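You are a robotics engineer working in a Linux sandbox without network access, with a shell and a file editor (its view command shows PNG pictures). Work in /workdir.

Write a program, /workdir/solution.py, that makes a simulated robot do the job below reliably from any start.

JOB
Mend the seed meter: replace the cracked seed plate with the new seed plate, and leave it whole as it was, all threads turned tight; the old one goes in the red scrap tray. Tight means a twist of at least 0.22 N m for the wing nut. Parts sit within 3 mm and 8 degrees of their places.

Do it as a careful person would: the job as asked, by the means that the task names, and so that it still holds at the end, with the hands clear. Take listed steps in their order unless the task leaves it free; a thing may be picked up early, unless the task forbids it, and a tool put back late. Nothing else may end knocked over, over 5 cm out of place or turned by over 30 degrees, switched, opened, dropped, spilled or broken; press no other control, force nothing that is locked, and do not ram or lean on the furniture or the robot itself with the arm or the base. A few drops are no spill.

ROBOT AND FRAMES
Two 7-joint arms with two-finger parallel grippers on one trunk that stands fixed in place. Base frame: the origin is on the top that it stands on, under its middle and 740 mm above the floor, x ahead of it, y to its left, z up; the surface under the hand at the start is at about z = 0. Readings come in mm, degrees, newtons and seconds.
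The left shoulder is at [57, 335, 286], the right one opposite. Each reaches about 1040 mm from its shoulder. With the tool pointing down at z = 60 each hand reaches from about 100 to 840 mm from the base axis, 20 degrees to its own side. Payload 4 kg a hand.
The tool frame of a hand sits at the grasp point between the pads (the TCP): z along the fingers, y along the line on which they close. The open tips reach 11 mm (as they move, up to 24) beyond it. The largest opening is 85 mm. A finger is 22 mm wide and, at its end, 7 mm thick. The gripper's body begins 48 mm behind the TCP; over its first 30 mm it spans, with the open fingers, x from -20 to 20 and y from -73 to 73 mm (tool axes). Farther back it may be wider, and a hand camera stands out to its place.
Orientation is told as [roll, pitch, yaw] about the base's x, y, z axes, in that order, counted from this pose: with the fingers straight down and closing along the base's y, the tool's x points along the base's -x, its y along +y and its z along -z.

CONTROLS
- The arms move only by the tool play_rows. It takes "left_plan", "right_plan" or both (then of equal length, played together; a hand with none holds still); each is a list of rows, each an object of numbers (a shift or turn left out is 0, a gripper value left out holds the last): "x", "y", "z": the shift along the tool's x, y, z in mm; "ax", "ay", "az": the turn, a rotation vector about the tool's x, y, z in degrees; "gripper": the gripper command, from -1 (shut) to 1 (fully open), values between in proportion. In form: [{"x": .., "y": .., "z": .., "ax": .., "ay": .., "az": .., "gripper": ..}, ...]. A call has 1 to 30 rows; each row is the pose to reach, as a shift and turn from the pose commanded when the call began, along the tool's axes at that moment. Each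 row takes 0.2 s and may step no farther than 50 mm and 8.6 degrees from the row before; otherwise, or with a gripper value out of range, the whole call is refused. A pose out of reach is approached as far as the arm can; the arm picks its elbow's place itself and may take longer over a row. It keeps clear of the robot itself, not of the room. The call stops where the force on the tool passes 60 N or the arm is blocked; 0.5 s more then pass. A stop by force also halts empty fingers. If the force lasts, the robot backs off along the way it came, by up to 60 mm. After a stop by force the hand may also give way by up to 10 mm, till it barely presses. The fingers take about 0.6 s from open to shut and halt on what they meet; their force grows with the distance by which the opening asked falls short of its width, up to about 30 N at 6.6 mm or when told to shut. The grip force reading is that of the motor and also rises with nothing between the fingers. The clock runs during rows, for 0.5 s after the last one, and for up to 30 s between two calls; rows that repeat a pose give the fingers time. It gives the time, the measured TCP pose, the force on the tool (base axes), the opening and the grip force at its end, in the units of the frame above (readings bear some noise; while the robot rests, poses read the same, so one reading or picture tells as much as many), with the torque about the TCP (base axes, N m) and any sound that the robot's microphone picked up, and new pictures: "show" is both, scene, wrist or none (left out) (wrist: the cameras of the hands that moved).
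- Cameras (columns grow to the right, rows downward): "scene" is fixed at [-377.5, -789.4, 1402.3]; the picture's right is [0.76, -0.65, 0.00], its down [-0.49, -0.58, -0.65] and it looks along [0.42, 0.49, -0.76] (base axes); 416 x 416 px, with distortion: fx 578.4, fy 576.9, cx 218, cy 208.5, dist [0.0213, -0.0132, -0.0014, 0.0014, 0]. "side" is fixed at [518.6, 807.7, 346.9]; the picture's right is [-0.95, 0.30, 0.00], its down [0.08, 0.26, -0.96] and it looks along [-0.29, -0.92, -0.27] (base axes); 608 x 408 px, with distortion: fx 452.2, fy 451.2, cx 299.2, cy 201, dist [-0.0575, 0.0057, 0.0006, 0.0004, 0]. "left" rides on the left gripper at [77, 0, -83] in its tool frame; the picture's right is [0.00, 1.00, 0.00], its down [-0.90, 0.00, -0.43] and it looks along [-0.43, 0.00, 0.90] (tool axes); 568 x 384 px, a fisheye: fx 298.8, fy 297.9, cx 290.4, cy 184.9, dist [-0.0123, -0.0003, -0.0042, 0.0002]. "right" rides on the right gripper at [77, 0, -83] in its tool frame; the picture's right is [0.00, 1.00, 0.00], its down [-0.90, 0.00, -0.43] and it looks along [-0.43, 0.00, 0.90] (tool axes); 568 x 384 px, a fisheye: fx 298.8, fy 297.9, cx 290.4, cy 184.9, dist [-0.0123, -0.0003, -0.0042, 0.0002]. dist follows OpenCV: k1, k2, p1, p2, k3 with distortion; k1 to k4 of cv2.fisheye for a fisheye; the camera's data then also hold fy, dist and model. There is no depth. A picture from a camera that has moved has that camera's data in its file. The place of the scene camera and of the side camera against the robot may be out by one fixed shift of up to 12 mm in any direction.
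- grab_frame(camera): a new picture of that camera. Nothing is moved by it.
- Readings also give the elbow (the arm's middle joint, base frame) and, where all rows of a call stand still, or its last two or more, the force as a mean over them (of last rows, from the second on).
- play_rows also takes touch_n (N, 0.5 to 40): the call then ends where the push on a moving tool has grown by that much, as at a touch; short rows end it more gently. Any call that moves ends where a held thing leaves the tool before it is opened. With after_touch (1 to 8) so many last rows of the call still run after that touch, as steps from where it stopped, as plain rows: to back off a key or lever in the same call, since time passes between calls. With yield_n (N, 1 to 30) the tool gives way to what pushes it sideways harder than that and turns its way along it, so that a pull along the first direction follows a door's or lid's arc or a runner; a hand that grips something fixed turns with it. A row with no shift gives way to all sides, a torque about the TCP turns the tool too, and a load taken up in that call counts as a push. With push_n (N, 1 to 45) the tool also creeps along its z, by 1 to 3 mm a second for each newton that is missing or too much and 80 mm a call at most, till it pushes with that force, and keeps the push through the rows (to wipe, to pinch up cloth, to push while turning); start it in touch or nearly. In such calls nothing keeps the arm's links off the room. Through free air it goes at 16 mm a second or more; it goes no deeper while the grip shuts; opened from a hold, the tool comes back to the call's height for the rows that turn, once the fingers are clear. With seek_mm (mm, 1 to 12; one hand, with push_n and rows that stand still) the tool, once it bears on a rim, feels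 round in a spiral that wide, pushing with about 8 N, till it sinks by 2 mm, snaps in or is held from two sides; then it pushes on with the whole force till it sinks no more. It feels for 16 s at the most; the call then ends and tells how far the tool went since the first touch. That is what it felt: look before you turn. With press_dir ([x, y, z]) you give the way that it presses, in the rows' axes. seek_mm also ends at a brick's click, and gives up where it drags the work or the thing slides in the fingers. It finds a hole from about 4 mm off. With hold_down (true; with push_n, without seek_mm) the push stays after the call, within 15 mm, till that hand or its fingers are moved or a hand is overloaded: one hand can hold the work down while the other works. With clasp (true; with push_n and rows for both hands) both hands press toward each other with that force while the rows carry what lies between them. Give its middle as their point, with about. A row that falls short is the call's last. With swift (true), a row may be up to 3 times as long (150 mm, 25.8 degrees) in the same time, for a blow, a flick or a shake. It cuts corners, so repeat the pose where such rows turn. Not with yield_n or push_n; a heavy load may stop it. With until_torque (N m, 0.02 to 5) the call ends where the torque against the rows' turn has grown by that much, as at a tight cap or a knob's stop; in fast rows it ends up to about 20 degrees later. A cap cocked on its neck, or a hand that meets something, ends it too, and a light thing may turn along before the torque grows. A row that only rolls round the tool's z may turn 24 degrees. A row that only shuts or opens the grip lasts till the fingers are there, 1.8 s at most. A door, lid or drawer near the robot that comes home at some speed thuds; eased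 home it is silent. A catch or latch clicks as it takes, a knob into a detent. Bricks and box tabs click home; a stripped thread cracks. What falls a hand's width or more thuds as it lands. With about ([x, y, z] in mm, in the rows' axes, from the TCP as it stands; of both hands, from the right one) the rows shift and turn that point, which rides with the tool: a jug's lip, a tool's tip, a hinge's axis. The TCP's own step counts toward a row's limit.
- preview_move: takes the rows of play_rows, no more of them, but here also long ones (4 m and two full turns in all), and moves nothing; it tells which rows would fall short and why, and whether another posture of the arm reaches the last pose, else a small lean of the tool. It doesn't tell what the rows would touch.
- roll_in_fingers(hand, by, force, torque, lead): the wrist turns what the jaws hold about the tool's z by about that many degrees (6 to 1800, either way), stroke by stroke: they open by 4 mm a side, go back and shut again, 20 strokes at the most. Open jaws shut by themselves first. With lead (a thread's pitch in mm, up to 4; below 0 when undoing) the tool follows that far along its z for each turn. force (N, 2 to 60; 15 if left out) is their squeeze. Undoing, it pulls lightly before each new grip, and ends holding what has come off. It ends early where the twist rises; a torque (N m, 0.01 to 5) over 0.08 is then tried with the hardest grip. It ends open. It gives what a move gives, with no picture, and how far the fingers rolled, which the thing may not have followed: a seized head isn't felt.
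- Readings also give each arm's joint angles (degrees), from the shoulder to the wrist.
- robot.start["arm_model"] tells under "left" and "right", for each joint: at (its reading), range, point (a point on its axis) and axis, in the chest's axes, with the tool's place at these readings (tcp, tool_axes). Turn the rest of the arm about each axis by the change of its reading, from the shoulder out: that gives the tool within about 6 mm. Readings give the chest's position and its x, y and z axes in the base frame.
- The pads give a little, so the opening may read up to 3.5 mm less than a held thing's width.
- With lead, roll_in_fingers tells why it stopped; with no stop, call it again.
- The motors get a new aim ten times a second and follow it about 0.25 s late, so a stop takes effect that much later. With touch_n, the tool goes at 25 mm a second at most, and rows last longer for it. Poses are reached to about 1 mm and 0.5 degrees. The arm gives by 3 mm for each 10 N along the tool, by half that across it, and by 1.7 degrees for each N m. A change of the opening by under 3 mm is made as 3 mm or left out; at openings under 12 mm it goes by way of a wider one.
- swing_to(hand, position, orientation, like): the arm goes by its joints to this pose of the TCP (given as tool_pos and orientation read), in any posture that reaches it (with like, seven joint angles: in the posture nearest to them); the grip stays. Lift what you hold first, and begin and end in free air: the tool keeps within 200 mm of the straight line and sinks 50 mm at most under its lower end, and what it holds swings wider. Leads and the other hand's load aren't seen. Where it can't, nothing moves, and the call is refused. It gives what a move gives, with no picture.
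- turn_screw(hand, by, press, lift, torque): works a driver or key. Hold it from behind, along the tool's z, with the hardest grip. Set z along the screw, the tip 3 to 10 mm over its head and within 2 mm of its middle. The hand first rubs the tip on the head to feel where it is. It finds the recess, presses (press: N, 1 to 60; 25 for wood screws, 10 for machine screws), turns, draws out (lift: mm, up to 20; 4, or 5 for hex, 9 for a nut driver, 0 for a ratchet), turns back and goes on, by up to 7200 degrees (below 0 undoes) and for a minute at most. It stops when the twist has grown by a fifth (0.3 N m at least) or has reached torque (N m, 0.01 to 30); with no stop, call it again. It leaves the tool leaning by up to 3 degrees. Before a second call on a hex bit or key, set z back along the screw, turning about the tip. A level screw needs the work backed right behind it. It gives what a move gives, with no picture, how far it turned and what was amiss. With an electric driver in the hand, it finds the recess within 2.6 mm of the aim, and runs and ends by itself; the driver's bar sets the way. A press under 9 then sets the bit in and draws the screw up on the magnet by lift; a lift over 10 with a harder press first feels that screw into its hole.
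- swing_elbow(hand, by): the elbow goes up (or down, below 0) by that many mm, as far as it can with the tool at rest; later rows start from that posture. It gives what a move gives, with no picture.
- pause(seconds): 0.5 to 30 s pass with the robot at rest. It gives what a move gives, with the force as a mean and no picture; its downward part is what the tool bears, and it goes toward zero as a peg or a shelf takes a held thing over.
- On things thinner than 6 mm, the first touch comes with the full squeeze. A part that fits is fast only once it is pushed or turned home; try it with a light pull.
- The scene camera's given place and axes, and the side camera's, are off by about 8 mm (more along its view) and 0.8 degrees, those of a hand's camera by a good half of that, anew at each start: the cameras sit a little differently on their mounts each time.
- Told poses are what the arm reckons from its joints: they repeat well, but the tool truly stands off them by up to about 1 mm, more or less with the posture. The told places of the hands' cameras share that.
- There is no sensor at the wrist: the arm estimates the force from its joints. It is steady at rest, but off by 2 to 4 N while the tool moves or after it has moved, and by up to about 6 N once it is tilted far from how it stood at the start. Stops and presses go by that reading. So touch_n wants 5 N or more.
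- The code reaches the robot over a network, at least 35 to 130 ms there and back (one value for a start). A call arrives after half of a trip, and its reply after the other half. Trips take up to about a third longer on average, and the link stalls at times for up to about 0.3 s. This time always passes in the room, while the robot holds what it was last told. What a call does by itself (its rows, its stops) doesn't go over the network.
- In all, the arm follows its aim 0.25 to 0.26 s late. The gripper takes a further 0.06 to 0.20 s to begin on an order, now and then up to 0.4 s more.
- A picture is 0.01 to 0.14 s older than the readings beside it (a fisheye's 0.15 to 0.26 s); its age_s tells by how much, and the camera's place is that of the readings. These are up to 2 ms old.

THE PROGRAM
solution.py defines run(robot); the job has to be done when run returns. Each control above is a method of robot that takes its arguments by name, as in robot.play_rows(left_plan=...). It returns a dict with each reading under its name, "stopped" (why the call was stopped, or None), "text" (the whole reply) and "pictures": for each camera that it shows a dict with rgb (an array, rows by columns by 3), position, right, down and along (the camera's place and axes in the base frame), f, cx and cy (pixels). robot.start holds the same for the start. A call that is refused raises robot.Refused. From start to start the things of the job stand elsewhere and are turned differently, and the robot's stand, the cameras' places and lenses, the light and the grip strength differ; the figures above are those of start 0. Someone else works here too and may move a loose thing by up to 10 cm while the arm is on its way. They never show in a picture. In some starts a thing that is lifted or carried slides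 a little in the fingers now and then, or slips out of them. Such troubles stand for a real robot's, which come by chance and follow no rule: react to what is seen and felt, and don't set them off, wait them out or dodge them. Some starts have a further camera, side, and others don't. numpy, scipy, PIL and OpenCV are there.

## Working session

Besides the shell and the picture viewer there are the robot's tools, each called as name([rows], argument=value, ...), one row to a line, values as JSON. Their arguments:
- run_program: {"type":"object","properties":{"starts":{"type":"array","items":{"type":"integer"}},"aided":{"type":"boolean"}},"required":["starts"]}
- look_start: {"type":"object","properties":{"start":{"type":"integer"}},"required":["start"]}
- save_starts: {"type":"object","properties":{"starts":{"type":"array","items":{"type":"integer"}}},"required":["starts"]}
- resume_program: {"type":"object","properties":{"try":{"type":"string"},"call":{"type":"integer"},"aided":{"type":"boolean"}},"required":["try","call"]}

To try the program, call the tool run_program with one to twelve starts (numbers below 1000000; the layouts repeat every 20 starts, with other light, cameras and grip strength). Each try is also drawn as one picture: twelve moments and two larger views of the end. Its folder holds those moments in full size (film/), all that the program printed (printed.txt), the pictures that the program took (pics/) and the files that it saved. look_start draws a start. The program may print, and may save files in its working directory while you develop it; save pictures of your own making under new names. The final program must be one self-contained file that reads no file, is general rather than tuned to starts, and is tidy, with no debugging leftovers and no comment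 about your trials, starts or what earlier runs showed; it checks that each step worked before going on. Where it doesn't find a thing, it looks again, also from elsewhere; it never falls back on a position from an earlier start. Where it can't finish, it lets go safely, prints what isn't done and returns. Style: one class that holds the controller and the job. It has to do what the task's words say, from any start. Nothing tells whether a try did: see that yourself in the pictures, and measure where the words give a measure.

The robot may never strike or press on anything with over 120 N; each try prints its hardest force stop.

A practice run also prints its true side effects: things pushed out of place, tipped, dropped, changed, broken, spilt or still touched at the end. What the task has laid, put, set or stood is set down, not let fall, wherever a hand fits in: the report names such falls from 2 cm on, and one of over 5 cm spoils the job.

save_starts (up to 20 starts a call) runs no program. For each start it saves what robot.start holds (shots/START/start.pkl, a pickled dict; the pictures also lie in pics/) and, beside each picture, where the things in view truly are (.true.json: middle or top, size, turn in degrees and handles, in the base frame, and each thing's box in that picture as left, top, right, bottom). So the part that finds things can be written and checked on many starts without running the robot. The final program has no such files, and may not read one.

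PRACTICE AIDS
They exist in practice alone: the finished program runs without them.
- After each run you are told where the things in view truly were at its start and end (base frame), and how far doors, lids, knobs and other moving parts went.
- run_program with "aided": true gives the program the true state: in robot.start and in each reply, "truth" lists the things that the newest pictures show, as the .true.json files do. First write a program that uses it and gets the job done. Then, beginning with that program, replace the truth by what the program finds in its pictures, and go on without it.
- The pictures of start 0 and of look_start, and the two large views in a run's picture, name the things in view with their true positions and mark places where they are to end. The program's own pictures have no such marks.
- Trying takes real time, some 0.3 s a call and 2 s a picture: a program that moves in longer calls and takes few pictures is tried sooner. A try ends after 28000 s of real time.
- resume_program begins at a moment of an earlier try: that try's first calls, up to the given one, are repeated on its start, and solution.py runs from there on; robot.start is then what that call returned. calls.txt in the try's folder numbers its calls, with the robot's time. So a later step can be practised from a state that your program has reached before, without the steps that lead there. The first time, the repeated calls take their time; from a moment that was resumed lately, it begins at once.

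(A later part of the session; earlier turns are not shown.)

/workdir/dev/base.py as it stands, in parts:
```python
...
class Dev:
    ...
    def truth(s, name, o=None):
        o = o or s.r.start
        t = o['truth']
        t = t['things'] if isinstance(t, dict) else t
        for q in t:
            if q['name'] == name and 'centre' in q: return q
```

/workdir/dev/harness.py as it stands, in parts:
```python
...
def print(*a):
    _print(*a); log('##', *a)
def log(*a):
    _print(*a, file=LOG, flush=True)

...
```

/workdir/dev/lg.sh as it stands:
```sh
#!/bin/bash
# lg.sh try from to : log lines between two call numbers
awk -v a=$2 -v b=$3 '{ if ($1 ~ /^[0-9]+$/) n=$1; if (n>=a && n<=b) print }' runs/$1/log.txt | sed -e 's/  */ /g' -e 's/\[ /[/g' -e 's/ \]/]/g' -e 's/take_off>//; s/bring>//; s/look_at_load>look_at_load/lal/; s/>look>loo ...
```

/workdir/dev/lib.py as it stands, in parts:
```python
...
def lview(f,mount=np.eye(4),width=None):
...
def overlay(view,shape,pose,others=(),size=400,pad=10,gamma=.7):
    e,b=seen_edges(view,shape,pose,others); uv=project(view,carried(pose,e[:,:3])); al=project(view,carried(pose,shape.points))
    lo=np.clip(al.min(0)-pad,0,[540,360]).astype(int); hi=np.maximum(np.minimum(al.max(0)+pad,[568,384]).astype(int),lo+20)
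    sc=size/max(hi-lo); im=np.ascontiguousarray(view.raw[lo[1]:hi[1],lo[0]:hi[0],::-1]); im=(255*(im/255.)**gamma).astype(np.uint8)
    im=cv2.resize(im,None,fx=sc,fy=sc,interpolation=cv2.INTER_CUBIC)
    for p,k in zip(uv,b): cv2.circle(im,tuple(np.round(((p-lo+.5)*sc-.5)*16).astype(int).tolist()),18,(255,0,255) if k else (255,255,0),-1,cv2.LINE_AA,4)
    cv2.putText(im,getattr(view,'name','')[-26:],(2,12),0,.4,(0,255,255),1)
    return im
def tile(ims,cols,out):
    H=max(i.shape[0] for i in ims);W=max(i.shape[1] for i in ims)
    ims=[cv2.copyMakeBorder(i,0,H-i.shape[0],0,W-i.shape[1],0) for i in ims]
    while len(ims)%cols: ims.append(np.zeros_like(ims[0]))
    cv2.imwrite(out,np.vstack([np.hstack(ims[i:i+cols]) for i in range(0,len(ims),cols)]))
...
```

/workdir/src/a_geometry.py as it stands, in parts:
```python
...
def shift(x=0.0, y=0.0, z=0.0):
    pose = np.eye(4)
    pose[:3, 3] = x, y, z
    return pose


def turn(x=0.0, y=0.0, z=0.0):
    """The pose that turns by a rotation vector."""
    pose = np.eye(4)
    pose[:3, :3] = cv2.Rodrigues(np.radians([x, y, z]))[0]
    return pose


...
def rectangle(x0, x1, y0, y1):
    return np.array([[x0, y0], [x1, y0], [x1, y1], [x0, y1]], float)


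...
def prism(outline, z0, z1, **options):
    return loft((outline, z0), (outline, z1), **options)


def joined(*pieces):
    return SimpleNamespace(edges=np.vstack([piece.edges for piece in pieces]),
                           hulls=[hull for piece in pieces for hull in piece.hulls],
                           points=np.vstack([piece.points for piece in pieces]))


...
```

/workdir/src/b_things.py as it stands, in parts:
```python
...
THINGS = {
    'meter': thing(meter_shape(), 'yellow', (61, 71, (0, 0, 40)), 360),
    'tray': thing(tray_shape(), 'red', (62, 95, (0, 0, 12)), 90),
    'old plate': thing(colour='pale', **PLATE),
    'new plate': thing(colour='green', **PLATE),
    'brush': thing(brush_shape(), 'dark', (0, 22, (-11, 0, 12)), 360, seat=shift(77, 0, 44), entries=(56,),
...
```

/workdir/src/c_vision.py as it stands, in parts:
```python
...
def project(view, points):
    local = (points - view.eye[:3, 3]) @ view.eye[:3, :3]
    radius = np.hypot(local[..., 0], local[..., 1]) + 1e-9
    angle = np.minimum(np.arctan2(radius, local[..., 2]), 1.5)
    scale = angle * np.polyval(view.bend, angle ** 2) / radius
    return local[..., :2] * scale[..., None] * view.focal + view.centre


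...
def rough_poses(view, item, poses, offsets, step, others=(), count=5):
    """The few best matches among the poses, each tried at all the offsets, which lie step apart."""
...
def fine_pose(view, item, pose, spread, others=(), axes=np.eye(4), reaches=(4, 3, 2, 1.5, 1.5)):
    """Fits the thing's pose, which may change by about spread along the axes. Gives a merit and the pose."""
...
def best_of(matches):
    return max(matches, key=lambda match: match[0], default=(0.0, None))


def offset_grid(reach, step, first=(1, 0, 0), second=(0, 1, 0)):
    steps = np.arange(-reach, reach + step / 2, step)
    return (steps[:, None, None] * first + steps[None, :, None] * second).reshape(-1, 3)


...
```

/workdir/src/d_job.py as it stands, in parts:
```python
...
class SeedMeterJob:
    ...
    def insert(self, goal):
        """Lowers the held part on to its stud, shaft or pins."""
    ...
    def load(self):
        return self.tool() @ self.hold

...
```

```bash
cd /workdir; grep -h PREVIEW runs/012_start0/log.txt | cut -c1-900; for d in runs/012_*; do grep -E "DROP|TROUBLE" $d/log.txt | sed -e "s/^/${d#runs/012_start} /" -e 's/  */ /g; s/\. / /g; s/\.\]/]/g; s/\[ /[/g; s/DROP //; s/, [0-9]*, [0-9]*\] from//; s/ yaw [-0-9.]*//' ; done | sort -k2,2 -s | awk '{printf "%s | ", $0; if (NR%2==0) print ""}'
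```

```text
PREVIEW {'stopped': None, 'text': 'left hand would fall short: row 1, 2, 3 (row 1: joint 4 at its end (1 is at the shoulder); short by 25.0 mm and 30.0 degrees; another posture of the arm reaches the last pose)', 'left hand would fall short': 'row 1, 2, 3 (row 1: joint 4 at its end (1 is at the shoulder); short by 25.0 mm and 30.0 degrees; another posture of the arm reaches the last pose)'}
PREVIEW {'stopped': None, 'text': 'every row is in reach', 'every row is in reach': ''}
0 TROUBLE old plate the fingers met something on the way to the old plate | 1 TROUBLE new plate the new plate slipped out of the fingers | 
10 TROUBLE old plate the old plate slipped out of the fingers | 11 TROUBLE old plate the fingers met something on the way to the old plate | 
11 TROUBLE new plate the fingers missed the new plate | 16 TROUBLE brush the fingers met something on the way to the brush | 
16 TROUBLE old plate the fingers met something on the way to the old plate | 6 TROUBLE nut the fingers met something on the way to the nut | 
6 TROUBLE old plate the fingers met something on the way to the old plate | 7 TROUBLE nut the fingers lost the wing nut | 
0 brush [98 [38 -98 110] to [69 -131 8] tilt 3 | 0 brush [117 [31 -56 108] to [79 -157 9] tilt 180 | 
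1 brush [117 [48 -71 109] to [63 -142 9] tilt 180 | 10 brush [99 [54 -71 111] to [49 -126 29] tilt 180 | 
11 brush [134 [63 37 110] to [32 114 23] tilt 76 | 14 brush [138 [108 -126 111] to [111 -127 8] tilt 3 | 
14 brush [158 [51 -52 110] to [124 1 12] tilt 7 | 16 brush [96 [69 77 110] to [135 33 8] tilt 3 | 
2 brush [118 [90 28 110] to [148 177 8] tilt 3 | 2 brush [140 [49 60 110] to [122 85 24] tilt 90 | 
3 brush [134 [85 71 111] to [118 153 9] tilt 180 | 6 brush [122 [82 -18 110] to [42 3 60] tilt 156 | 
7 brush [130 [85 -90 110] to [23 -120 12] tilt 9 | 8 brush [97 [51 -99 110] to [95 -143 9] tilt 180 | 
9 brush [136 [85 113 111] to [101 133 8] tilt 3 | 0 cone [79 [3 6 110] to [28 40 51] tilt 180 | 
1 cone [78 [-1 62 110] to [0 1 68] tilt 0 | 1 cone [97 [33 73 111] to [73 115 12] tilt 172 | 
10 cone [79 [12 -15 110] to [30 -121 10] tilt 180 | 11 cone [114 [9 37 110] to [9 42 51] tilt 180 | 
14 cone [118 [5 -58 110] to [8 -48 61] tilt 26 | 16 cone [76 [30 -46 111] to [16 -40 59] tilt 23 | 
2 cone [79 [20 -122 110] to [15 -124 10] tilt 0 | 2 cone [98 [13 -96 111] to [-6 -116 14] tilt 10 | 
3 cone [95 [-9 87 111] to [2 136 10] tilt 0 | 3 cone [114 [1 65 111] to [-63 176 10] tilt 180 | 
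6 cone [82 [-52 -118 110] to [-54 -125 10] tilt 0 | 6 cone [102 [-8 -19 110] to [-12 -39 59] tilt 23 | 
7 cone [69 [4 58 111] to [2 45 52] tilt 1 | 7 cone [88 [-12 76 109] to [28 165 15] tilt 0 | 
7 cone [108 [18 104 110] to [19 114 15] tilt 10 | 8 cone [78 [-1 9 110] to [8 50 51] tilt 180 | 
9 cone [117 [5 -116 111] to [22 -127 14] tilt 9 | 14 new plate [197 [-42 96 110] to [-50 113 32] tilt 22 | 
16 new plate [134 [-10 186 110] to [-10 193 11] tilt 0 | 16 new plate [154 [-1 24 110] to [16 112 34] tilt 24 | 
2 new plate [178 [-14 68 106] to [-33 122 32] tilt 22 | 7 new plate [168 [-7 82 107] to [-14 141 26] tilt 16 | 
8 new plate [136 [-38 167 110] to [-31 161 11] tilt 0 | 8 new plate [155 [-23 115 111] to [-25 149 15] tilt 4 | 
8 new plate [174 [-5 30 110] to [-42 131 21] tilt 10 | 9 new plate [174 [7 29 110] to [33 76 48] tilt 26 | 
0 nut [59 [-14 -61 110] to [-135 -60 9] tilt 90 | 1 nut [59 [7 20 110] to [40 122 9] tilt 90 | 
10 nut [60 [36 -115 110] to [-40 -106 9] tilt 90 | 11 nut [59 [-1 1 111] to [1 0 97] tilt 0 | 
11 nut [77 [75 -91 110] to [67 -85 19] tilt 0 | 11 nut [95 [55 -70 110] to [55 -67 19] tilt 0 | 
14 nut [59 [40 73 110] to [0 -0 97] tilt 0 | 14 nut [78 [-23 -56 110] to [-19 -46 52] tilt 0 | 
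14 nut [98 [-19 -32 110] to [-20 -36 52] tilt 0 | 16 nut [58 [1 5 111] to [-36 39 50] tilt 126 | 
2 nut [59 [-40 78 110] to [-43 203 14] tilt 90 | 3 nut [57 [-21 82 110] to [-39 158 11] tilt 0 | 
3 nut [76 [-27 109 110] to [-14 141 9] tilt 90 | 6 nut [57 [23 -36 110] to [24 -37 52] tilt 0 | 
8 nut [58 [-20 99 109] to [-111 174 9] tilt 90 | 9 nut [59 [-5 -57 110] to [3 -51 52] tilt 0 | 
9 nut [78 [17 -145 110] to [17 -138 11] tilt 0 | 9 nut [98 [9 -71 111] to [-2 -105 9] tilt 90 | 
1 old plate [136 [14 106 110] to [-3 123 35] tilt 21 | 10 old plate [118 [12 -82 110] to [6 -94 52] tilt 4 | 
14 old plate [178 [26 34 111] to [67 123 19] tilt 7 | 2 old plate [159 [1 5 110] to [0 5 64] tilt 13 | 
3 old plate [153 [12 44 111] to [16 134 16] tilt 5 | 7 old plate [149 [-3 36 110] to [-33 117 35] tilt 19 | 
8 old plate [117 [-6 15 110] to [2 3 70] tilt 20 | 9 old plate [155 [8 103 110] to [12 112 35] tilt 24 | 
```

```bash
cd /workdir && cat > dev/dropset.py <<'E'
import re, glob
TN = {'nut': 'wing nut', 'cone': 'hub cone', 'brush': 'cut-off brush', 'new plate': 'seed plate', 'old plate': 'cracked seed plate', 'tray': 'red scrap tray'}
MID = {'nut': (0, 0, 11), 'cone': (0, 0, 10), 'brush': (-12.5, 0, 7), 'tray': (0, 0, 12.5)}
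def drops(pattern='runs/012_*'):
    out=[]
    for d in sorted(glob.glob(pattern)):
        for l in open(d+'/log.txt'):
            m=re.match(r'DROP (.*) \[(\d+), (\d+), (\d+)\]',l)
            if m: out.append((m[1],[f'{d}/p{int(c):03d}.pkl' for c in m.groups()[1:]]))
    return out
E
cat > dev/d1.py <<'E'
import sys; sys.path.insert(0,'dev')
from lib import *; from dropset import *
ims=[]
for name,fs in sorted(drops()):
    if name not in sys.argv[2:]: continue
    vs=[lview(f) for f in fs]; vs=[v for v in vs if TN[name] in v.truth]
    if not vs: print('not in view',name,fs[0]); continue
    t=vs[0].truth[TN[name]]
    if t['tilt']<4 and t['centre'][2]<12.5: continue
    v=min(vs,key=lambda v: np.linalg.norm(project(v,np.array(t['centre'],float))-[290,130])); uv=project(v,np.array(t['centre'],float)).astype(int)
    h=50 if 'plate' not in name else 100
    im=cv2.copyMakeBorder(v.raw[:,:,::-1].copy(),h,h,h,h,0)[uv[1]:uv[1]+2*h,uv[0]:uv[0]+2*h]; im=cv2.resize((255*(im/255.)**.8).astype(np.uint8),(200,200),interpolation=cv2.INTER_CUBIC)
    cv2.putText(im,f"{v.name[14:-4]} t{t['tilt']} z{t['centre'][2]:.0f}",(2,12),0,.42,(0,255,255),1); ims.append(im)
tile(ims,8,sys.argv[1])
E
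python3 dev/d1.py v/a.png nut cone brush "old plate" "new plate"; dev/lg.sh 012_start7 44 52 200; dev/lg.sh 012_start14 49 56 220
```

```text
44 132.6 unscrew_nut>twist l [287.8 51.4 111.9] [-0.1 0. 112.3] w 54.5 F [0.7 0.2 -0.1] Tz 0.06 J [10 39 -61 118 45 51 -28] 
45 135.9 unscrew_nut>twist l [290.6 48.8 113.3] [0.3 -0.6 -67.8] w 17.2 F [6.1 -2.9 -1.8] Tz -0.09 J [98 40 72 120 -49 56 -111] 
46 139.6 unscrew_nut>twist l [288.3 50.8 113.2] [0. 0.1 111.9] w 54.5 F [-0.4 0.7 0.3] Tz -0.14 J [9 39 -62 117 46 51 -28] 
47 142.9 unscrew_nut>twist l [290.5 49. 113.9] [0.2 -0.4 -67.5] w 17.2 F [6. -2.9 -3.9] Tz -0.04 J [98 40 72 120 -48 56 -112] 
48 146.7 unscrew_nut>twist l [288.5 50.6 113.] [0.1 -0.1 111.8] w 54.0 F [1.5 -0.3 0.9] Tz -0.06 J [9 39 -61 117 45 52 -28] 
49 150.2 unscrew_nut>twist l [289.7 49.5 117.1] [0. -0.4 -67.8] w 16.8 F [4.3 0.7 0.9] Tz -0.06 J [98 40 73 120 -48 56 -112] MOVED nut [290.0, 50.0, 97.0]->[289.0, 50.0, 100.0] yaw 89.0 tilt 0
50 152.3 unscrew_nut>move l [288.5 51.6 122.6] [-0.2 0. -68.1] w 16.8 F [1.4 0.6 -1.7] Tz -0.14 J [99 40 73 120 -47 57 -112] MOVED nut [289.0, 50.0, 100.0]->[288.0, 52.0, 106.0] yaw 89.0 tilt 0
51 153.0 unscrew_nut>move l [288.1 51.5 119.6] [-0.2 0. -68.1] w 16.8 F [-0.3 0.6 2.1] Tz 0.08 J [98 40 73 120 -47 57 -112] MOVED nut [288.0, 52.0, 106.0]->[288.0, 52.0, 103.0] yaw 89.0 tilt 0
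52 156.5 unscrew_nut>twist l [289.1 51.4 116.9] [0.1 0. 112.] w 54.0 F [0.4 1.5 0.7] Tz -0.04 J [9 39 -62 117 44 52 -27] MOVED nut [288.0, 52.0, 103.0]->[241.0, 220.0, 16.0] yaw -122.0 tilt 0
49 153.6 unscrew_nut>twist l [289.4 -0.5 115.8] [0.1 -0.6 -67.4] w 16.7 F [2.2 2.3 -0.2] Tz 0.24 J [100 44 71 113 -50 60 -118] MOVED nut [290.0, 0.0, 97.0]->[289.0, 0.0, 99.0] yaw 90.0 tilt 1
50 155.8 unscrew_nut>move l [289.1 -0.7 122.6] [-0.2 -0.1 -67.4] w 16.7 F [-1. -0.6 -0.4] Tz 0.08 J [100 44 72 112 -48 62 -119] MOVED nut [289.0, 0.0, 99.0]->[289.0, 0.0, 106.0] yaw 90.0 tilt 0
51 LOOK unscrew_nut>lift
52 156.7 unscrew_nut>lift>move l [289.2 -0.4 130.1] [-0.2 -0.1 -67.5] w 17.2 F [-1.4 -0.5 -0.7] Tz 0.04 J [101 43 72 112 -47 62 -120] load-err [0.3 -0.7 1.2] tilt 1/0
53 LOOK lal load-err [0.3 -0.7 15.2] tilt 6/0
 load nut [0.1 -0. 0.1] [0. -0.1 -0.] at [289.3 -0.6 102.1] yaw -90.3 tilt 0.4
54 157.4 l [291.7 2.3 131.1] [-0.2 -0.2 -67.4] w 0.0 F [-1.4 -1.4 1.] Tz 0.08 J [100 43 72 112 -47 62 -120] stopped in row 1 (left hand): the held thing left the tool; the commanded pose is now the MOVED nut [289.0, 0.0,
55 158.9 move l [291.5 2.5 209.7] [-0.2 -0.3 -67.3] w 85.1 F [-0.5 0. -0.9] Tz 0.21 J [105 36 80 105 -38 72 -127] 
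56 160.7 travel>move l [262.6 44. 391.2] [0.1 0.2 -67.2] w 85.1 F [0. 0.4 -0.6] Tz -0.07 J [122 23 98 87 -22 96 -138] 
```

View /workdir/v/a.png

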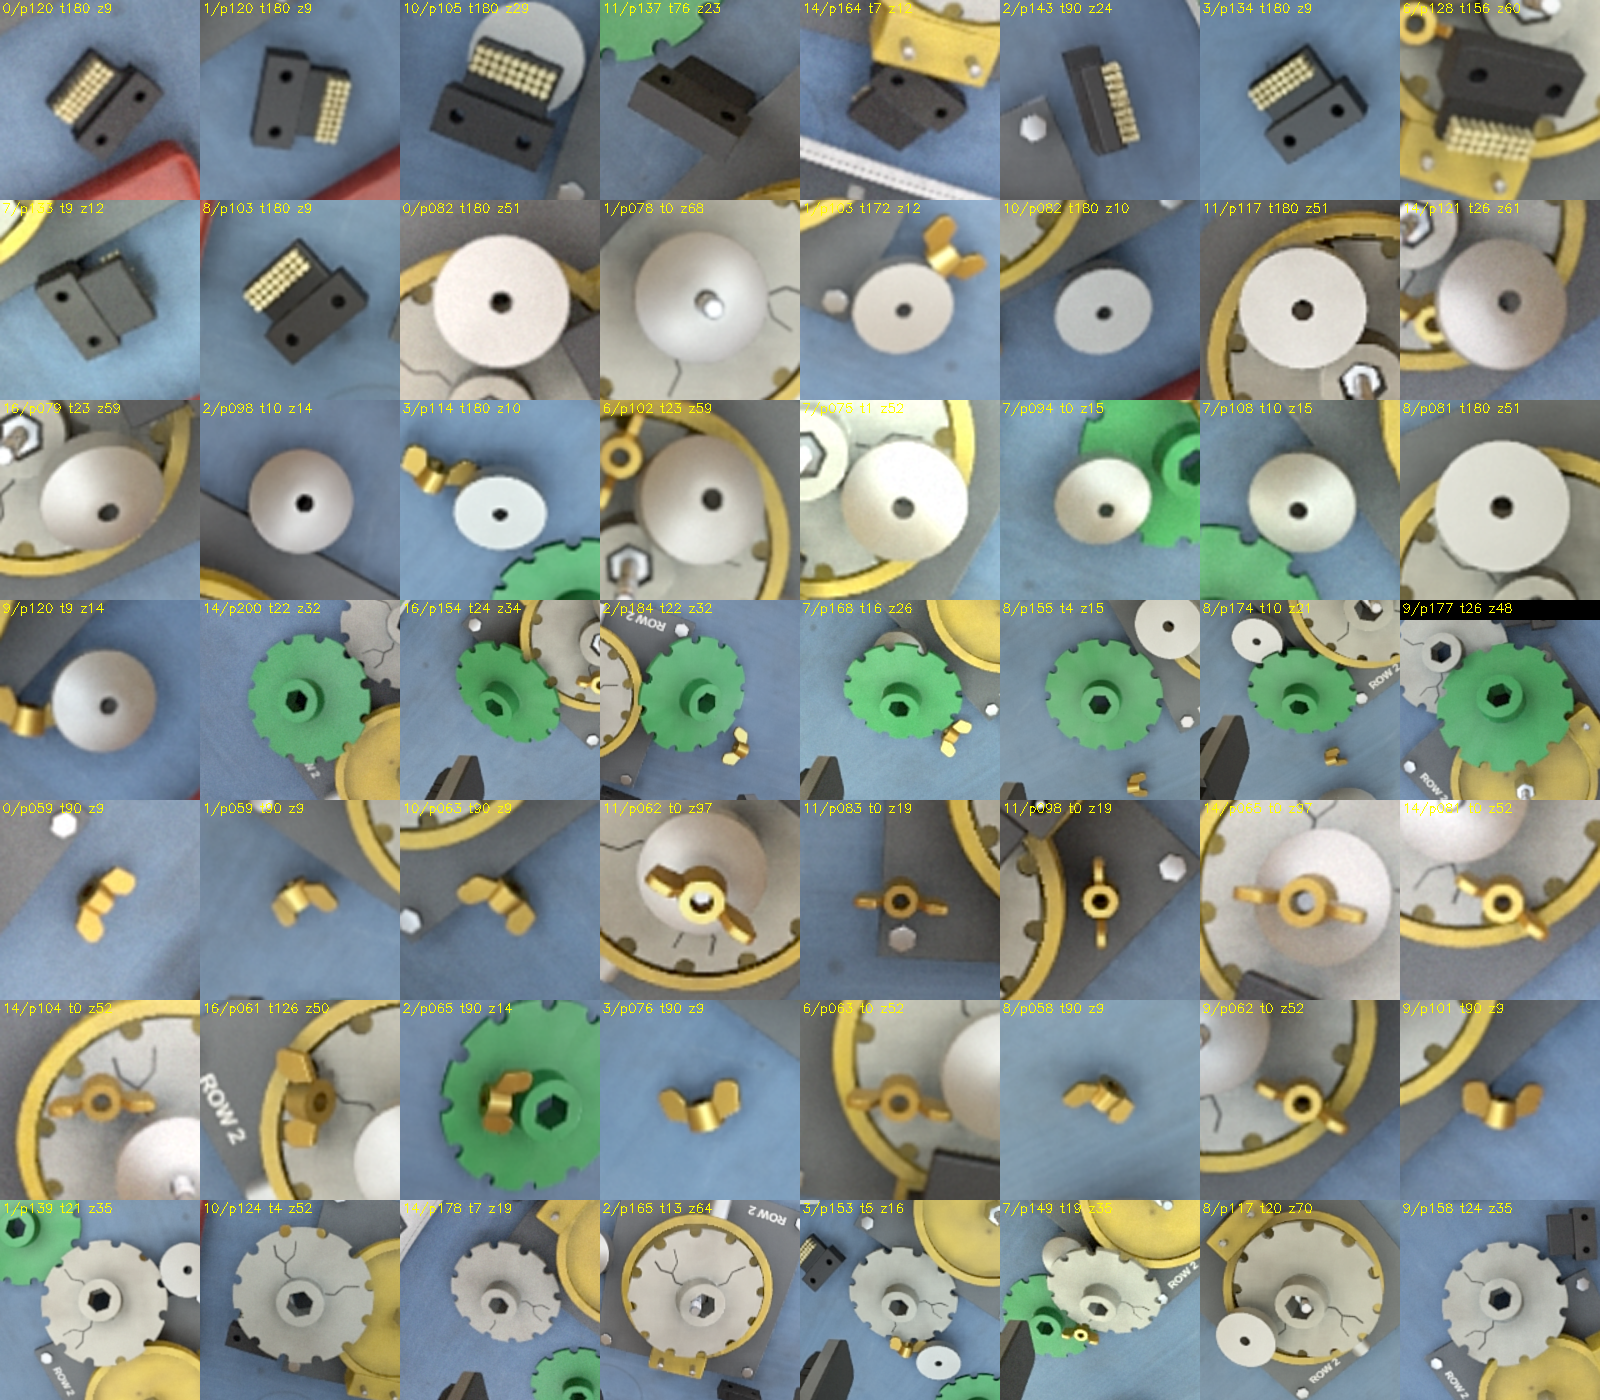

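```bash
cd /workdir && cat > dev/d2.py <<'E'
import sys; sys.path.insert(0,'dev')
from lib import *
import json
ims=[]
for k in range(20):
    s=pickle.load(open(f'shots/{k}/start.pkl','rb'))
    if 'side' not in s['pictures'] or len(ims)>=2: continue
    p=s['pictures']['side']; T=json.load(open(glob.glob(f'shots/{k}/**/*side*.true.json',recursive=True)[0])); T=T if isinstance(T,list) else T['things']
    b=[t for t in T if t['name']=='cracked seed plate']
    if not b: continue
    x0,y0,x1,y1=map(int,b[0]['box']); u,v=(x0+x1)//2,(y0+y1)//2
    ims.append(cv2.resize(p['rgb'][max(0,v-45):v+45,u-75:u+75,::-1],None,fx=4,fy=4,interpolation=cv2.INTER_CUBIC))
meter=THINGS['meter'].shape
for f in ['runs/011_start4/p221.pkl','runs/012_start3/p114.pkl']:
    v=lview(f); ims.append(overlay(v,meter,v.data['places']['meter'],size=560,pad=15))
for f,tilt in [('runs/012_start3/p134.pkl',0),('runs/012_start2/p143.pkl',0)]:
    v=lview(f); c=np.array(v.truth['cut-off brush']['centre']); R=Rotation.random(600,random_state=1).as_matrix(); poses=[]
    for base in ([turn(x=180)] if '134' in f else [turn(x=90),turn(x=-90)]):
        poses+=[shift(*c)@turn(z=y)@base@shift(12.5,0,-7) for y in range(0,360,8)]
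    m,p=best_of(fine_pose(v,THINGS['brush'],q,(2,2,1,3,3,8)) for q in rough_poses(v,THINGS['brush'],poses,offset_grid(4,2),2))
    im=overlay(v,joined(THINGS['brush'].shape,prism(rectangle(-34,-19,-18,18),-1,6.9)),p,size=400,pad=6); ims.append(im); print(m)
tile(ims,3,'v/a.png')
E
python3 dev/d2.py
```

```text
1.0
0.7714285714285715
```

View /workdir/v/a.png

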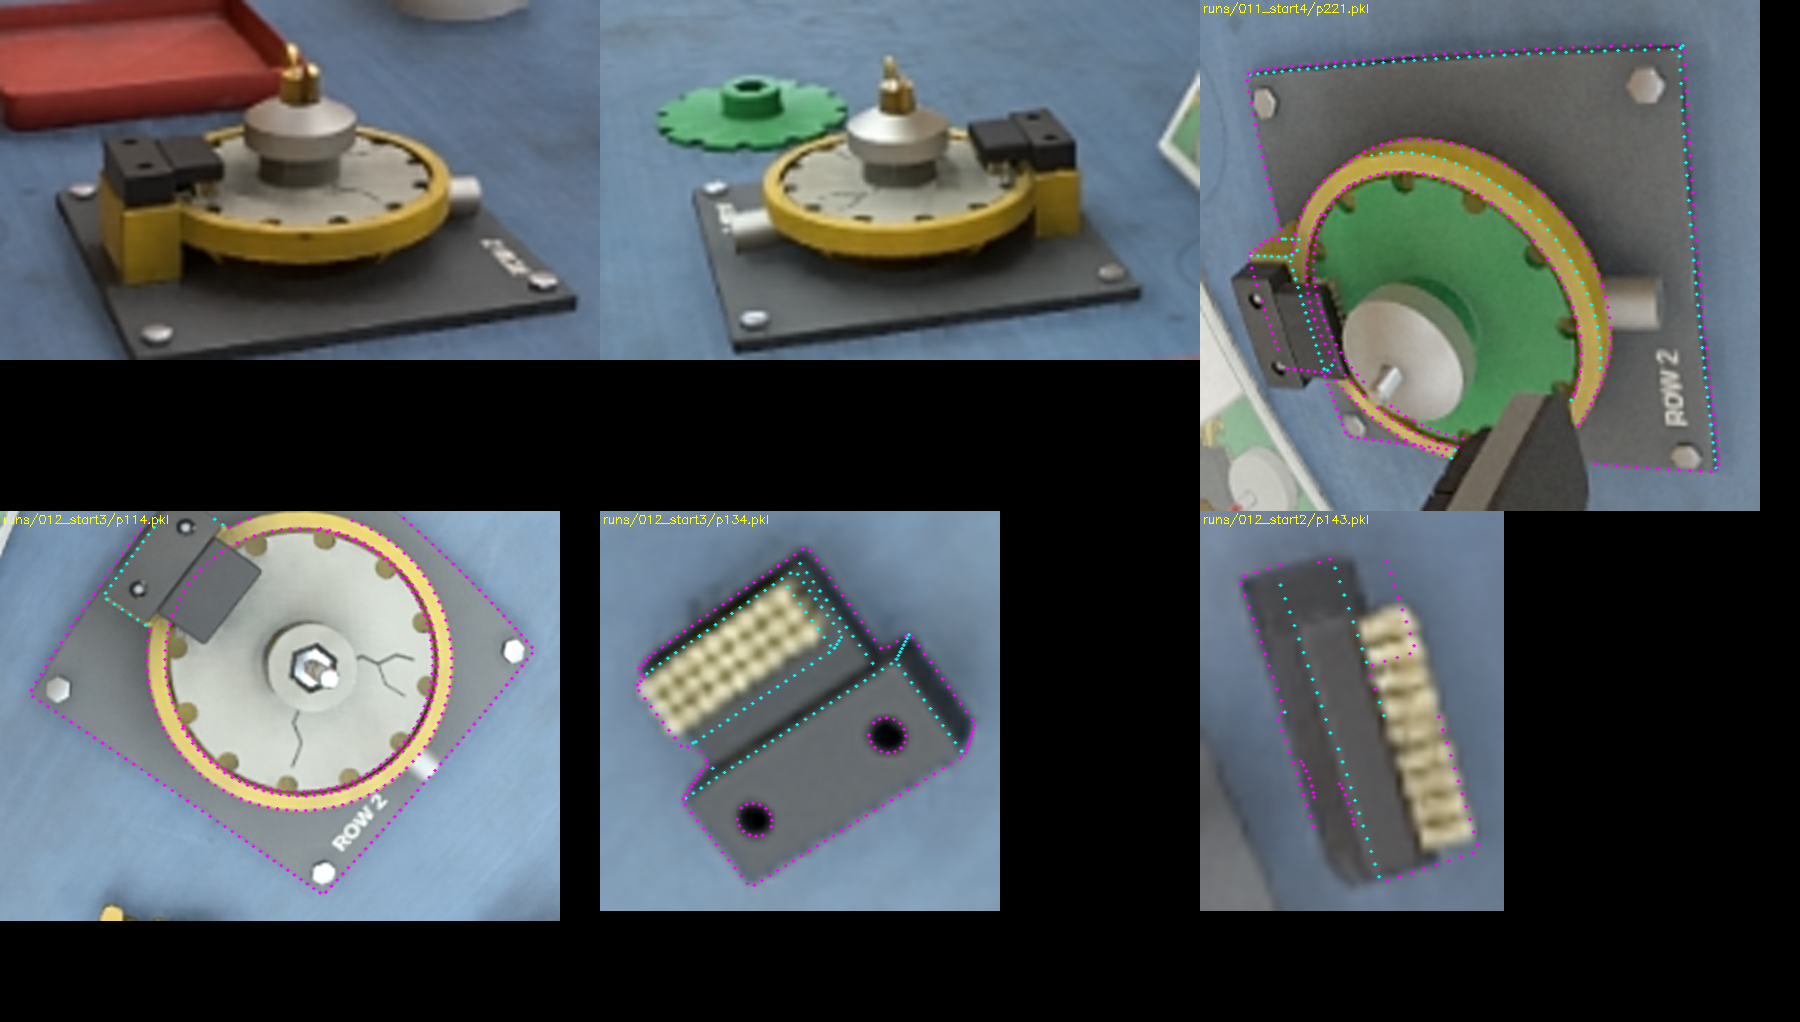

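```bash
cd /workdir && dev/lg.sh 011_start18 244 258 230 | grep -v "^ *note\|^ *load\|^ *meter"; dev/lg.sh 011_start4 257 267 230| grep -v "^ *note\|^ *load\|^ *meter"; echo; grep -h -E "^==" runs/011_start2/log.txt | tr '\n' ';'; dev/lg.sh 011_start2 119 146 200 | grep -v "LOOK"
```

```text
244 456.9 find>travel>rise>move r [578.9 -178. 169.9] [-0.3 -24. 88.] w 53.9 F [0.7 1.4 1.] Tz -0.11 J [1 37 -3 86 -26 57 -81] 
245 461.7 approach>find>travel>swing r [558.8 -183. 206.4] [-1.8 2.6 -166.4] w 53.9 F [-34.9 -19.2 -7.3] Tz -1.71 J [15 31 0 83 -2 63 -1] 
246 462.9 approach>find>travel>move r [547.3 -178.5 225.9] [0. -3.3 -163.7] w 84.7 F [0.6 0.5 0.5] Tz 0.01 J [17 33 0 76 0 74 -1] stopped in row 3 (right hand): the arm was blocked (hand on something outside); the comman 
## put on the wing nut: the right hand did not get where it was sent
247 464.8 find>travel>move r [399.3 -225.2 394.6] [0.4 -2.3 -163.] w 84.7 F [1.2 -0.8 0.] Tz -0.08 J [17 7 -1 82 0 92 0] 
## put on the wing nut: the right hand did not get where it was sent
248 465.8 find>travel>swing r [393.9 -226.4 390.1] [-0.1 -0.1 -162.6] w 84.7 F [1.2 0.7 0.1] Tz -0.01 J [16 5 -1 86 0 89 0] 
249 467.7 find>travel>move r [555.6 -176.5 233.6] [0.4 -0.2 -162.5] w 84.7 F [-1.1 0.3 1.4] Tz -0.06 J [17 32 0 77 1 72 0] stopped in row 7 (right hand): the force on the tool passed its limit at 60 N (the reading 
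## put on the wing nut: the right hand did not get where it was sent
250 469.6 find>travel>move r [394.3 -226.4 390.3] [-0.1 -0.3 -162.6] w 84.7 F [0.1 0.4 0.3] Tz -0.01 J [16 5 -1 86 0 89 0] 
251 470.4 find>travel>swing r [394.4 -226.5 390.2] [-0.2 0.1 -162.6] w 84.7 F [0.5 0.4 0.5] Tz -0.06 J [16 5 -1 86 0 89 0] 
252 472.6 find>travel>move r [565.9 -172.8 221.] [0.7 5.4 -163.2] w 84.7 F [-31.5 -7.5 9.4] Tz -0.12 J [17 30 -1 83 1 62 -2] 
## put on the wing nut: the right hand did not get where it was sent
253 474.2 find>travel>move r [551. -176.7 235.7] [0.2 -1.1 -162.8] w 84.7 F [0.9 -0.2 1.3] Tz -0.05 J [17 32 -1 76 1 73 0] stopped in row 3 (right hand): the arm was blocked (hand on something outside); the comman 
## put on the wing nut: the right hand did not get where it was sent
254 476.2 find>travel>move r [399.2 -225.3 397.1] [0. -2.3 -162.6] w 84.7 F [0.7 1.3 1.7] Tz -0.01 J [16 7 -2 82 0 93 0] 
## put on the wing nut: the right hand did not get where it was sent
255 477.1 find>travel>swing r [394.1 -226.5 390.] [0. 0.1 -162.7] w 84.7 F [1.7 1. 0.5] Tz 0.14 J [15 5 -2 86 0 89 0] 
256 479.3 find>travel>move r [566.1 -171. 221.3] [0.4 5.6 -163.] w 84.7 F [-29.3 -7.4 11.7] Tz -0.25 J [17 30 -1 83 1 62 -1] 
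## put on the wing nut: the right hand did not get where it was sent
## Not done: put on the wing nut, tighten the wing nut, check the work
== withdraw the hand 479.3 call 256
257 481.1 move r [424.4 -219.2 395.6] [-0.5 -5.3 -162.7] w 84.7 F [1.3 0.5 -0.7] Tz -0.02 J [15 13 -2 75 0 97 0] 
## withdraw the hand: the right hand did not get where it was sent
258 482.0 move r [394.8 -228.3 389.4] [0.2 -0.4 -162.8] w 84.7 F [0.9 0.3 0.8] Tz 0.15 J [14 5 -2 86 0 89 0] 
## sim 482.0 real 868 calls 258
257 478.8 approach>travel>swing l [319.5 -55.4 170.3] [0. 15.7 16.2] w 54.3 F [-0.3 0.5 2.] Tz 0.1 J [40 34 -11 89 -9 64 119] 
258 480.2 approach>travel>move l [318.7 -55.2 81.9] [0.5 16.6 16.2] w 54.3 F [-0.2 1.8 1.4] Tz 0.07 J [40 42 -10 93 -10 53 122] stopped in row 5 (left hand): the force on the tool passed its limit at 60 N (the readings MOVED brush
## put on the wing nut: the left hand did not get where it was sent
 plan nut left pick [319.6 -55.2 30.1] 16 lean 16 goal [240.4 -49.6 78.4] 8 cost 25
259 481.7 approach>travel>move l [318.3 -56.3 81.5] [0.5 16.1 16.2] w 55.9 F [-4.9 2.8 14.1] Tz 0.14 J [41 42 -10 94 -10 53 122] 
## put on the wing nut: the left hand did not get where it was sent
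 plan nut left pick [319.6 -55.2 30.1] 16 lean 16 goal [240.4 -49.6 78.4] 8 cost 25
260 483.7 approach>travel>move l [318. -54.8 80.2] [0.5 15.8 16.4] w 58.0 F [-9. 6.2 25.8] Tz 0.34 J [41 42 -10 94 -10 52 122] 
261 LOOK approach
 plan nut left pick [309.9 -81.2 30.1] -13 lean 16 goal [240.4 -49.6 78.4] 8 cost 33
262 485.6 approach>travel>rise>move l [319.8 -52.7 158.7] [-1.1 15.8 16.] w 54.3 F [-3.2 1. 0.9] Tz 0.19 J [40 34 -10 91 -10 62 121] 
## put on the wing nut: the left hand did not get where it was sent
 plan nut left pick [309.9 -81.2 30.1] -13 lean 16 goal [240.4 -49.6 78.4] 8 cost 33
263 486.7 approach>travel>rise>move l [320.8 -52.9 169.4] [-0.9 15.8 16.] w 54.3 F [-4.1 -1.1 -0.3] Tz 0.06 J [40 34 -10 90 -10 63 121] 
264 488.1 approach>travel>move l [309.4 -81.1 170.] [0.2 16.2 -12.8] w 54.3 F [-1.8 -0.3 0.4] Tz 0.09 J [43 40 -16 78 -1 75 136] 
265 489.6 approach>travel>move l [309.2 -81.6 81.4] [0.8 16.1 -12.4] w 55.6 F [-3.7 1.2 13.6] Tz -0.02 J [45 47 -14 83 0 63 137] 
## put on the wing nut: the left hand did not get where it was sent
## Not done: put on the wing nut, tighten the wing nut, check the work
== withdraw the hand 489.6 call 265
266 492.0 move l [242.2 35.9 382.7] [-0.9 -0.2 -12.4] w 54.3 F [-2. 0.6 -1.5] Tz 0.05 J [42 4 -17 88 1 87 134] MOVED brush [305.0, -50.0, 51.0]->[305.0, -50.0, 51.0] yaw -90.0 tilt 3
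## withdraw the hand: the left hand did not get where it was sent
267 492.7 move l [244.1 31.9 389.2] [-0.2 0.2 -12.4] w 54.3 F [-0.7 -0.6 -1.7] Tz 0.01 J [43 6 -17 86 1 89 133] 
## sim 492.7 real 906 calls 267

== survey the bench 0.0 call 0;== take off the wing nut 47.5 call 15;== take off the cone 165.8 call 60;== take off the brush 194.0 call 80;== put the cracked plate in the scrap tray 217.4 call 98;== fit the new plate 240.7 call 116;== fit the brush 275.1 call 144;== fit the cone 308.7 call 174;== put on the wing nut 330.4 call 191;== tighten the wing nut 355.8 call 215;== withdraw the hand 484.0 call 267;119 247.4 approach>travel>move l [246.6 224.1 78.3] [0.1 -15.9 140.] w 60.0 F [1.3 2. 1.7] Tz 0.08 J [22 26 -12 132 11 39 -4] 
 note new plate 0.95 [241.6 229.1 -0.4] yaw 20.2 tilt 0.1 ('err', ([-0.4, 0.1, -0.4]), 110.0, 0)
121 248.4 fit>grasp>move l [246.3 225.1 62.5] [0.1 -16. 140.5] w 60.0 F [1.5 2.4 1.5] Tz 0.1 J [23 29 -12 133 12 35 -5] 
122 250.4 fit>grasp>move l [246.9 225.1 32.4] [-0.4 -16.2 140.1] w 60.0 F [0.2 0.8 1.] Tz 0.06 J [26 34 -9 134 14 29 -8] 
123 252.6 fit>grasp>grip l [247.1 225. 32.4] [-0.4 -16.2 140.1] w 33.6 F [0.5 1.3 1.7] Tz 0.07 J [26 34 -9 134 14 29 -8] 
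125 254.8 fit>lift>move l [246.7 225.5 135.1] [-0.4 -15.9 140.2] w 33.6 F [1.2 0.9 -2.6] Tz 0.13 J [21 17 -14 128 8 51 -1] load-err [-0.4 -0.7 -0.6] tilt 0/0
 load new plate [-0.1 -0.2 0.1] [-0.1 0.1 -0.] at [241.7 229.5 102.3] yaw 20.4 tilt 0.4
127 258.0 fit>carry>move l [292.7 -5.6 135.3] [-0.1 -16.4 119.8] w 33.6 F [-0.6 2.4 -0.8] Tz 0.09 J [44 38 -20 91 13 70 -8] load-err [-0.9 0.1 -0.4] tilt 0/0
128 259.4 insert>line_up>move l [293. -5.9 128.4] [-0.2 -16.3 119.8] w 33.6 F [0.1 2.6 0.5] Tz 0.24 J [44 39 -20 92 13 69 -8] load-err [-0.5 -0.3 -0.3] tilt 0/0
 load new plate [0.1 -0.1 0.1] [-0. -0.1 -0.] at [289.6 -0.3 95.6] yaw 0.1 tilt 0.2
 meter [289.9 -0.4 -0.4] 0.07
130 260.9 insert>line_up>move l [293. -6.1 129.3] [-0.5 -16. 119.9] w 33.6 F [0.8 2.9 -0.5] Tz 0.21 J [44 38 -20 92 13 68 -8] load-err [-0.2 -0.5 0.4] tilt 0/0
 load new plate [0.2 0.1 0.2] [0. -0. 0.] at [289.8 -0.7 96.2] yaw 0.0 tilt 0.3
 meter [289.7 -0.6 -0.5] 0.01
132 264.1 insert>line_up>move l [292.9 -6.4 90.3] [-0.5 -16. 120.] w 33.6 F [0.9 1.8 0.2] Tz 0.18 J [45 42 -19 94 14 63 -9] load-err [-0.4 -1. -0.8] tilt 0/0
 load new plate [-0.2 -0.1 -0.2] [0. 0.1 0.] at [289.7 -0.9 57.5] yaw 0.1 tilt 0.3
 meter [289.8 -0.6 -0.3] -0.03
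134 265.6 insert>line_up>move l [292.9 -6.4 91.1] [-0.1 -16.3 119.8] w 33.6 F [1. 2. -0.6] Tz 0.15 J [44 42 -19 94 14 63 -8] load-err [-0.5 -0.8 -0.7] tilt 0/0
 load new plate [0. -0. -0.1] [0. -0. -0.] at [289.4 -0.8 58.4] yaw 0.0 tilt 0.2
 meter [289.7 -0.6 -0.3] -0.07
136 267.0 insert>line_up>move l [293.1 -5.4 90.9] [-0.2 -16.3 119.9] w 33.6 F [1.8 2. -0.6] Tz 0.19 J [44 42 -19 94 14 63 -8] load-err [-0.3 -0.8 0.2] tilt 0/0
 load new plate [0.1 0. 0.] [-0. 0. 0.] at [289.7 0.1 58.1] yaw 0.1 tilt 0.1
 meter [289.8 -0.7 -0.4] -0.10
138 268.5 insert>line_up>move l [293.7 -6.7 90.9] [-0.5 -16. 119.5] w 33.6 F [1.6 2.8 -1.9] Tz 0.23 J [45 42 -19 94 15 63 -9] load-err [-0.5 -0.2 0.1] tilt 0/0
 load new plate [0.1 -0.1 0.1] [0. 0.1 -0.] at [290.7 -1.3 58.] yaw -0.4 tilt 0.3
 meter [289.8 -0.7 -0.4] -0.13
140 270.0 insert>line_up>move l [293. -6.4 90.5] [-0.1 -16.3 119.8] w 33.6 F [1.5 2.4 -1.8] Tz 0.23 J [44 42 -19 94 14 63 -9] load-err [-0.3 -0.9 -0.4] tilt 0/0
141 272.1 fit>insert>move l [292.8 -5.5 68.7] [-0.2 -16.3 119.9] w 33.6 F [0.9 0.1 1.2] Tz 0.1 J [45 44 -18 95 15 60 -9] stopped in row 6 (left hand): the force on the tool changed by as much as was a
142 273.5 fit>release>grip l [292.8 -5.5 68.6] [-0.2 -16.3 119.9] w 60.0 F [1.1 0.4 0.7] Tz 0.11 J [45 44 -18 95 15 60 -9] 
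143 275.1 fit>release>move l [292.9 -6.1 128.9] [-0.2 -16.3 119.9] w 60.0 F [0.6 2.6 -1.] Tz -0.19 J [44 38 -20 92 13 68 -8] 
 note new plate 0.81 [289.3 0.2 35.5] yaw 0.0 tilt 0.2 ('err', ([-0.7, -0.8, -0.5]), 90.0, 0)
== fit the brush 275.1 call 144
 plan brush left pick [215.4 -161.8 25.6] 150 lean 2 goal [366.8 -0.9 43.6] 180 cost 5
145 276.3 approach>travel>rise>move l [292.6 -5.4 170.2] [-0.2 -16.2 119.8] w 60.0 F [0.4 0.3 -1.8] Tz 0.01 J [43 35 -20 89 12 74 -7] 
146 278.1 approach>travel>move l [215.5 -162.4 169.4] [0.1 -1.8 149.6] w 72.0 F [0.8 1.1 0.6] Tz -0.05 J [64 37 -13 82 7 64 -48] 
```

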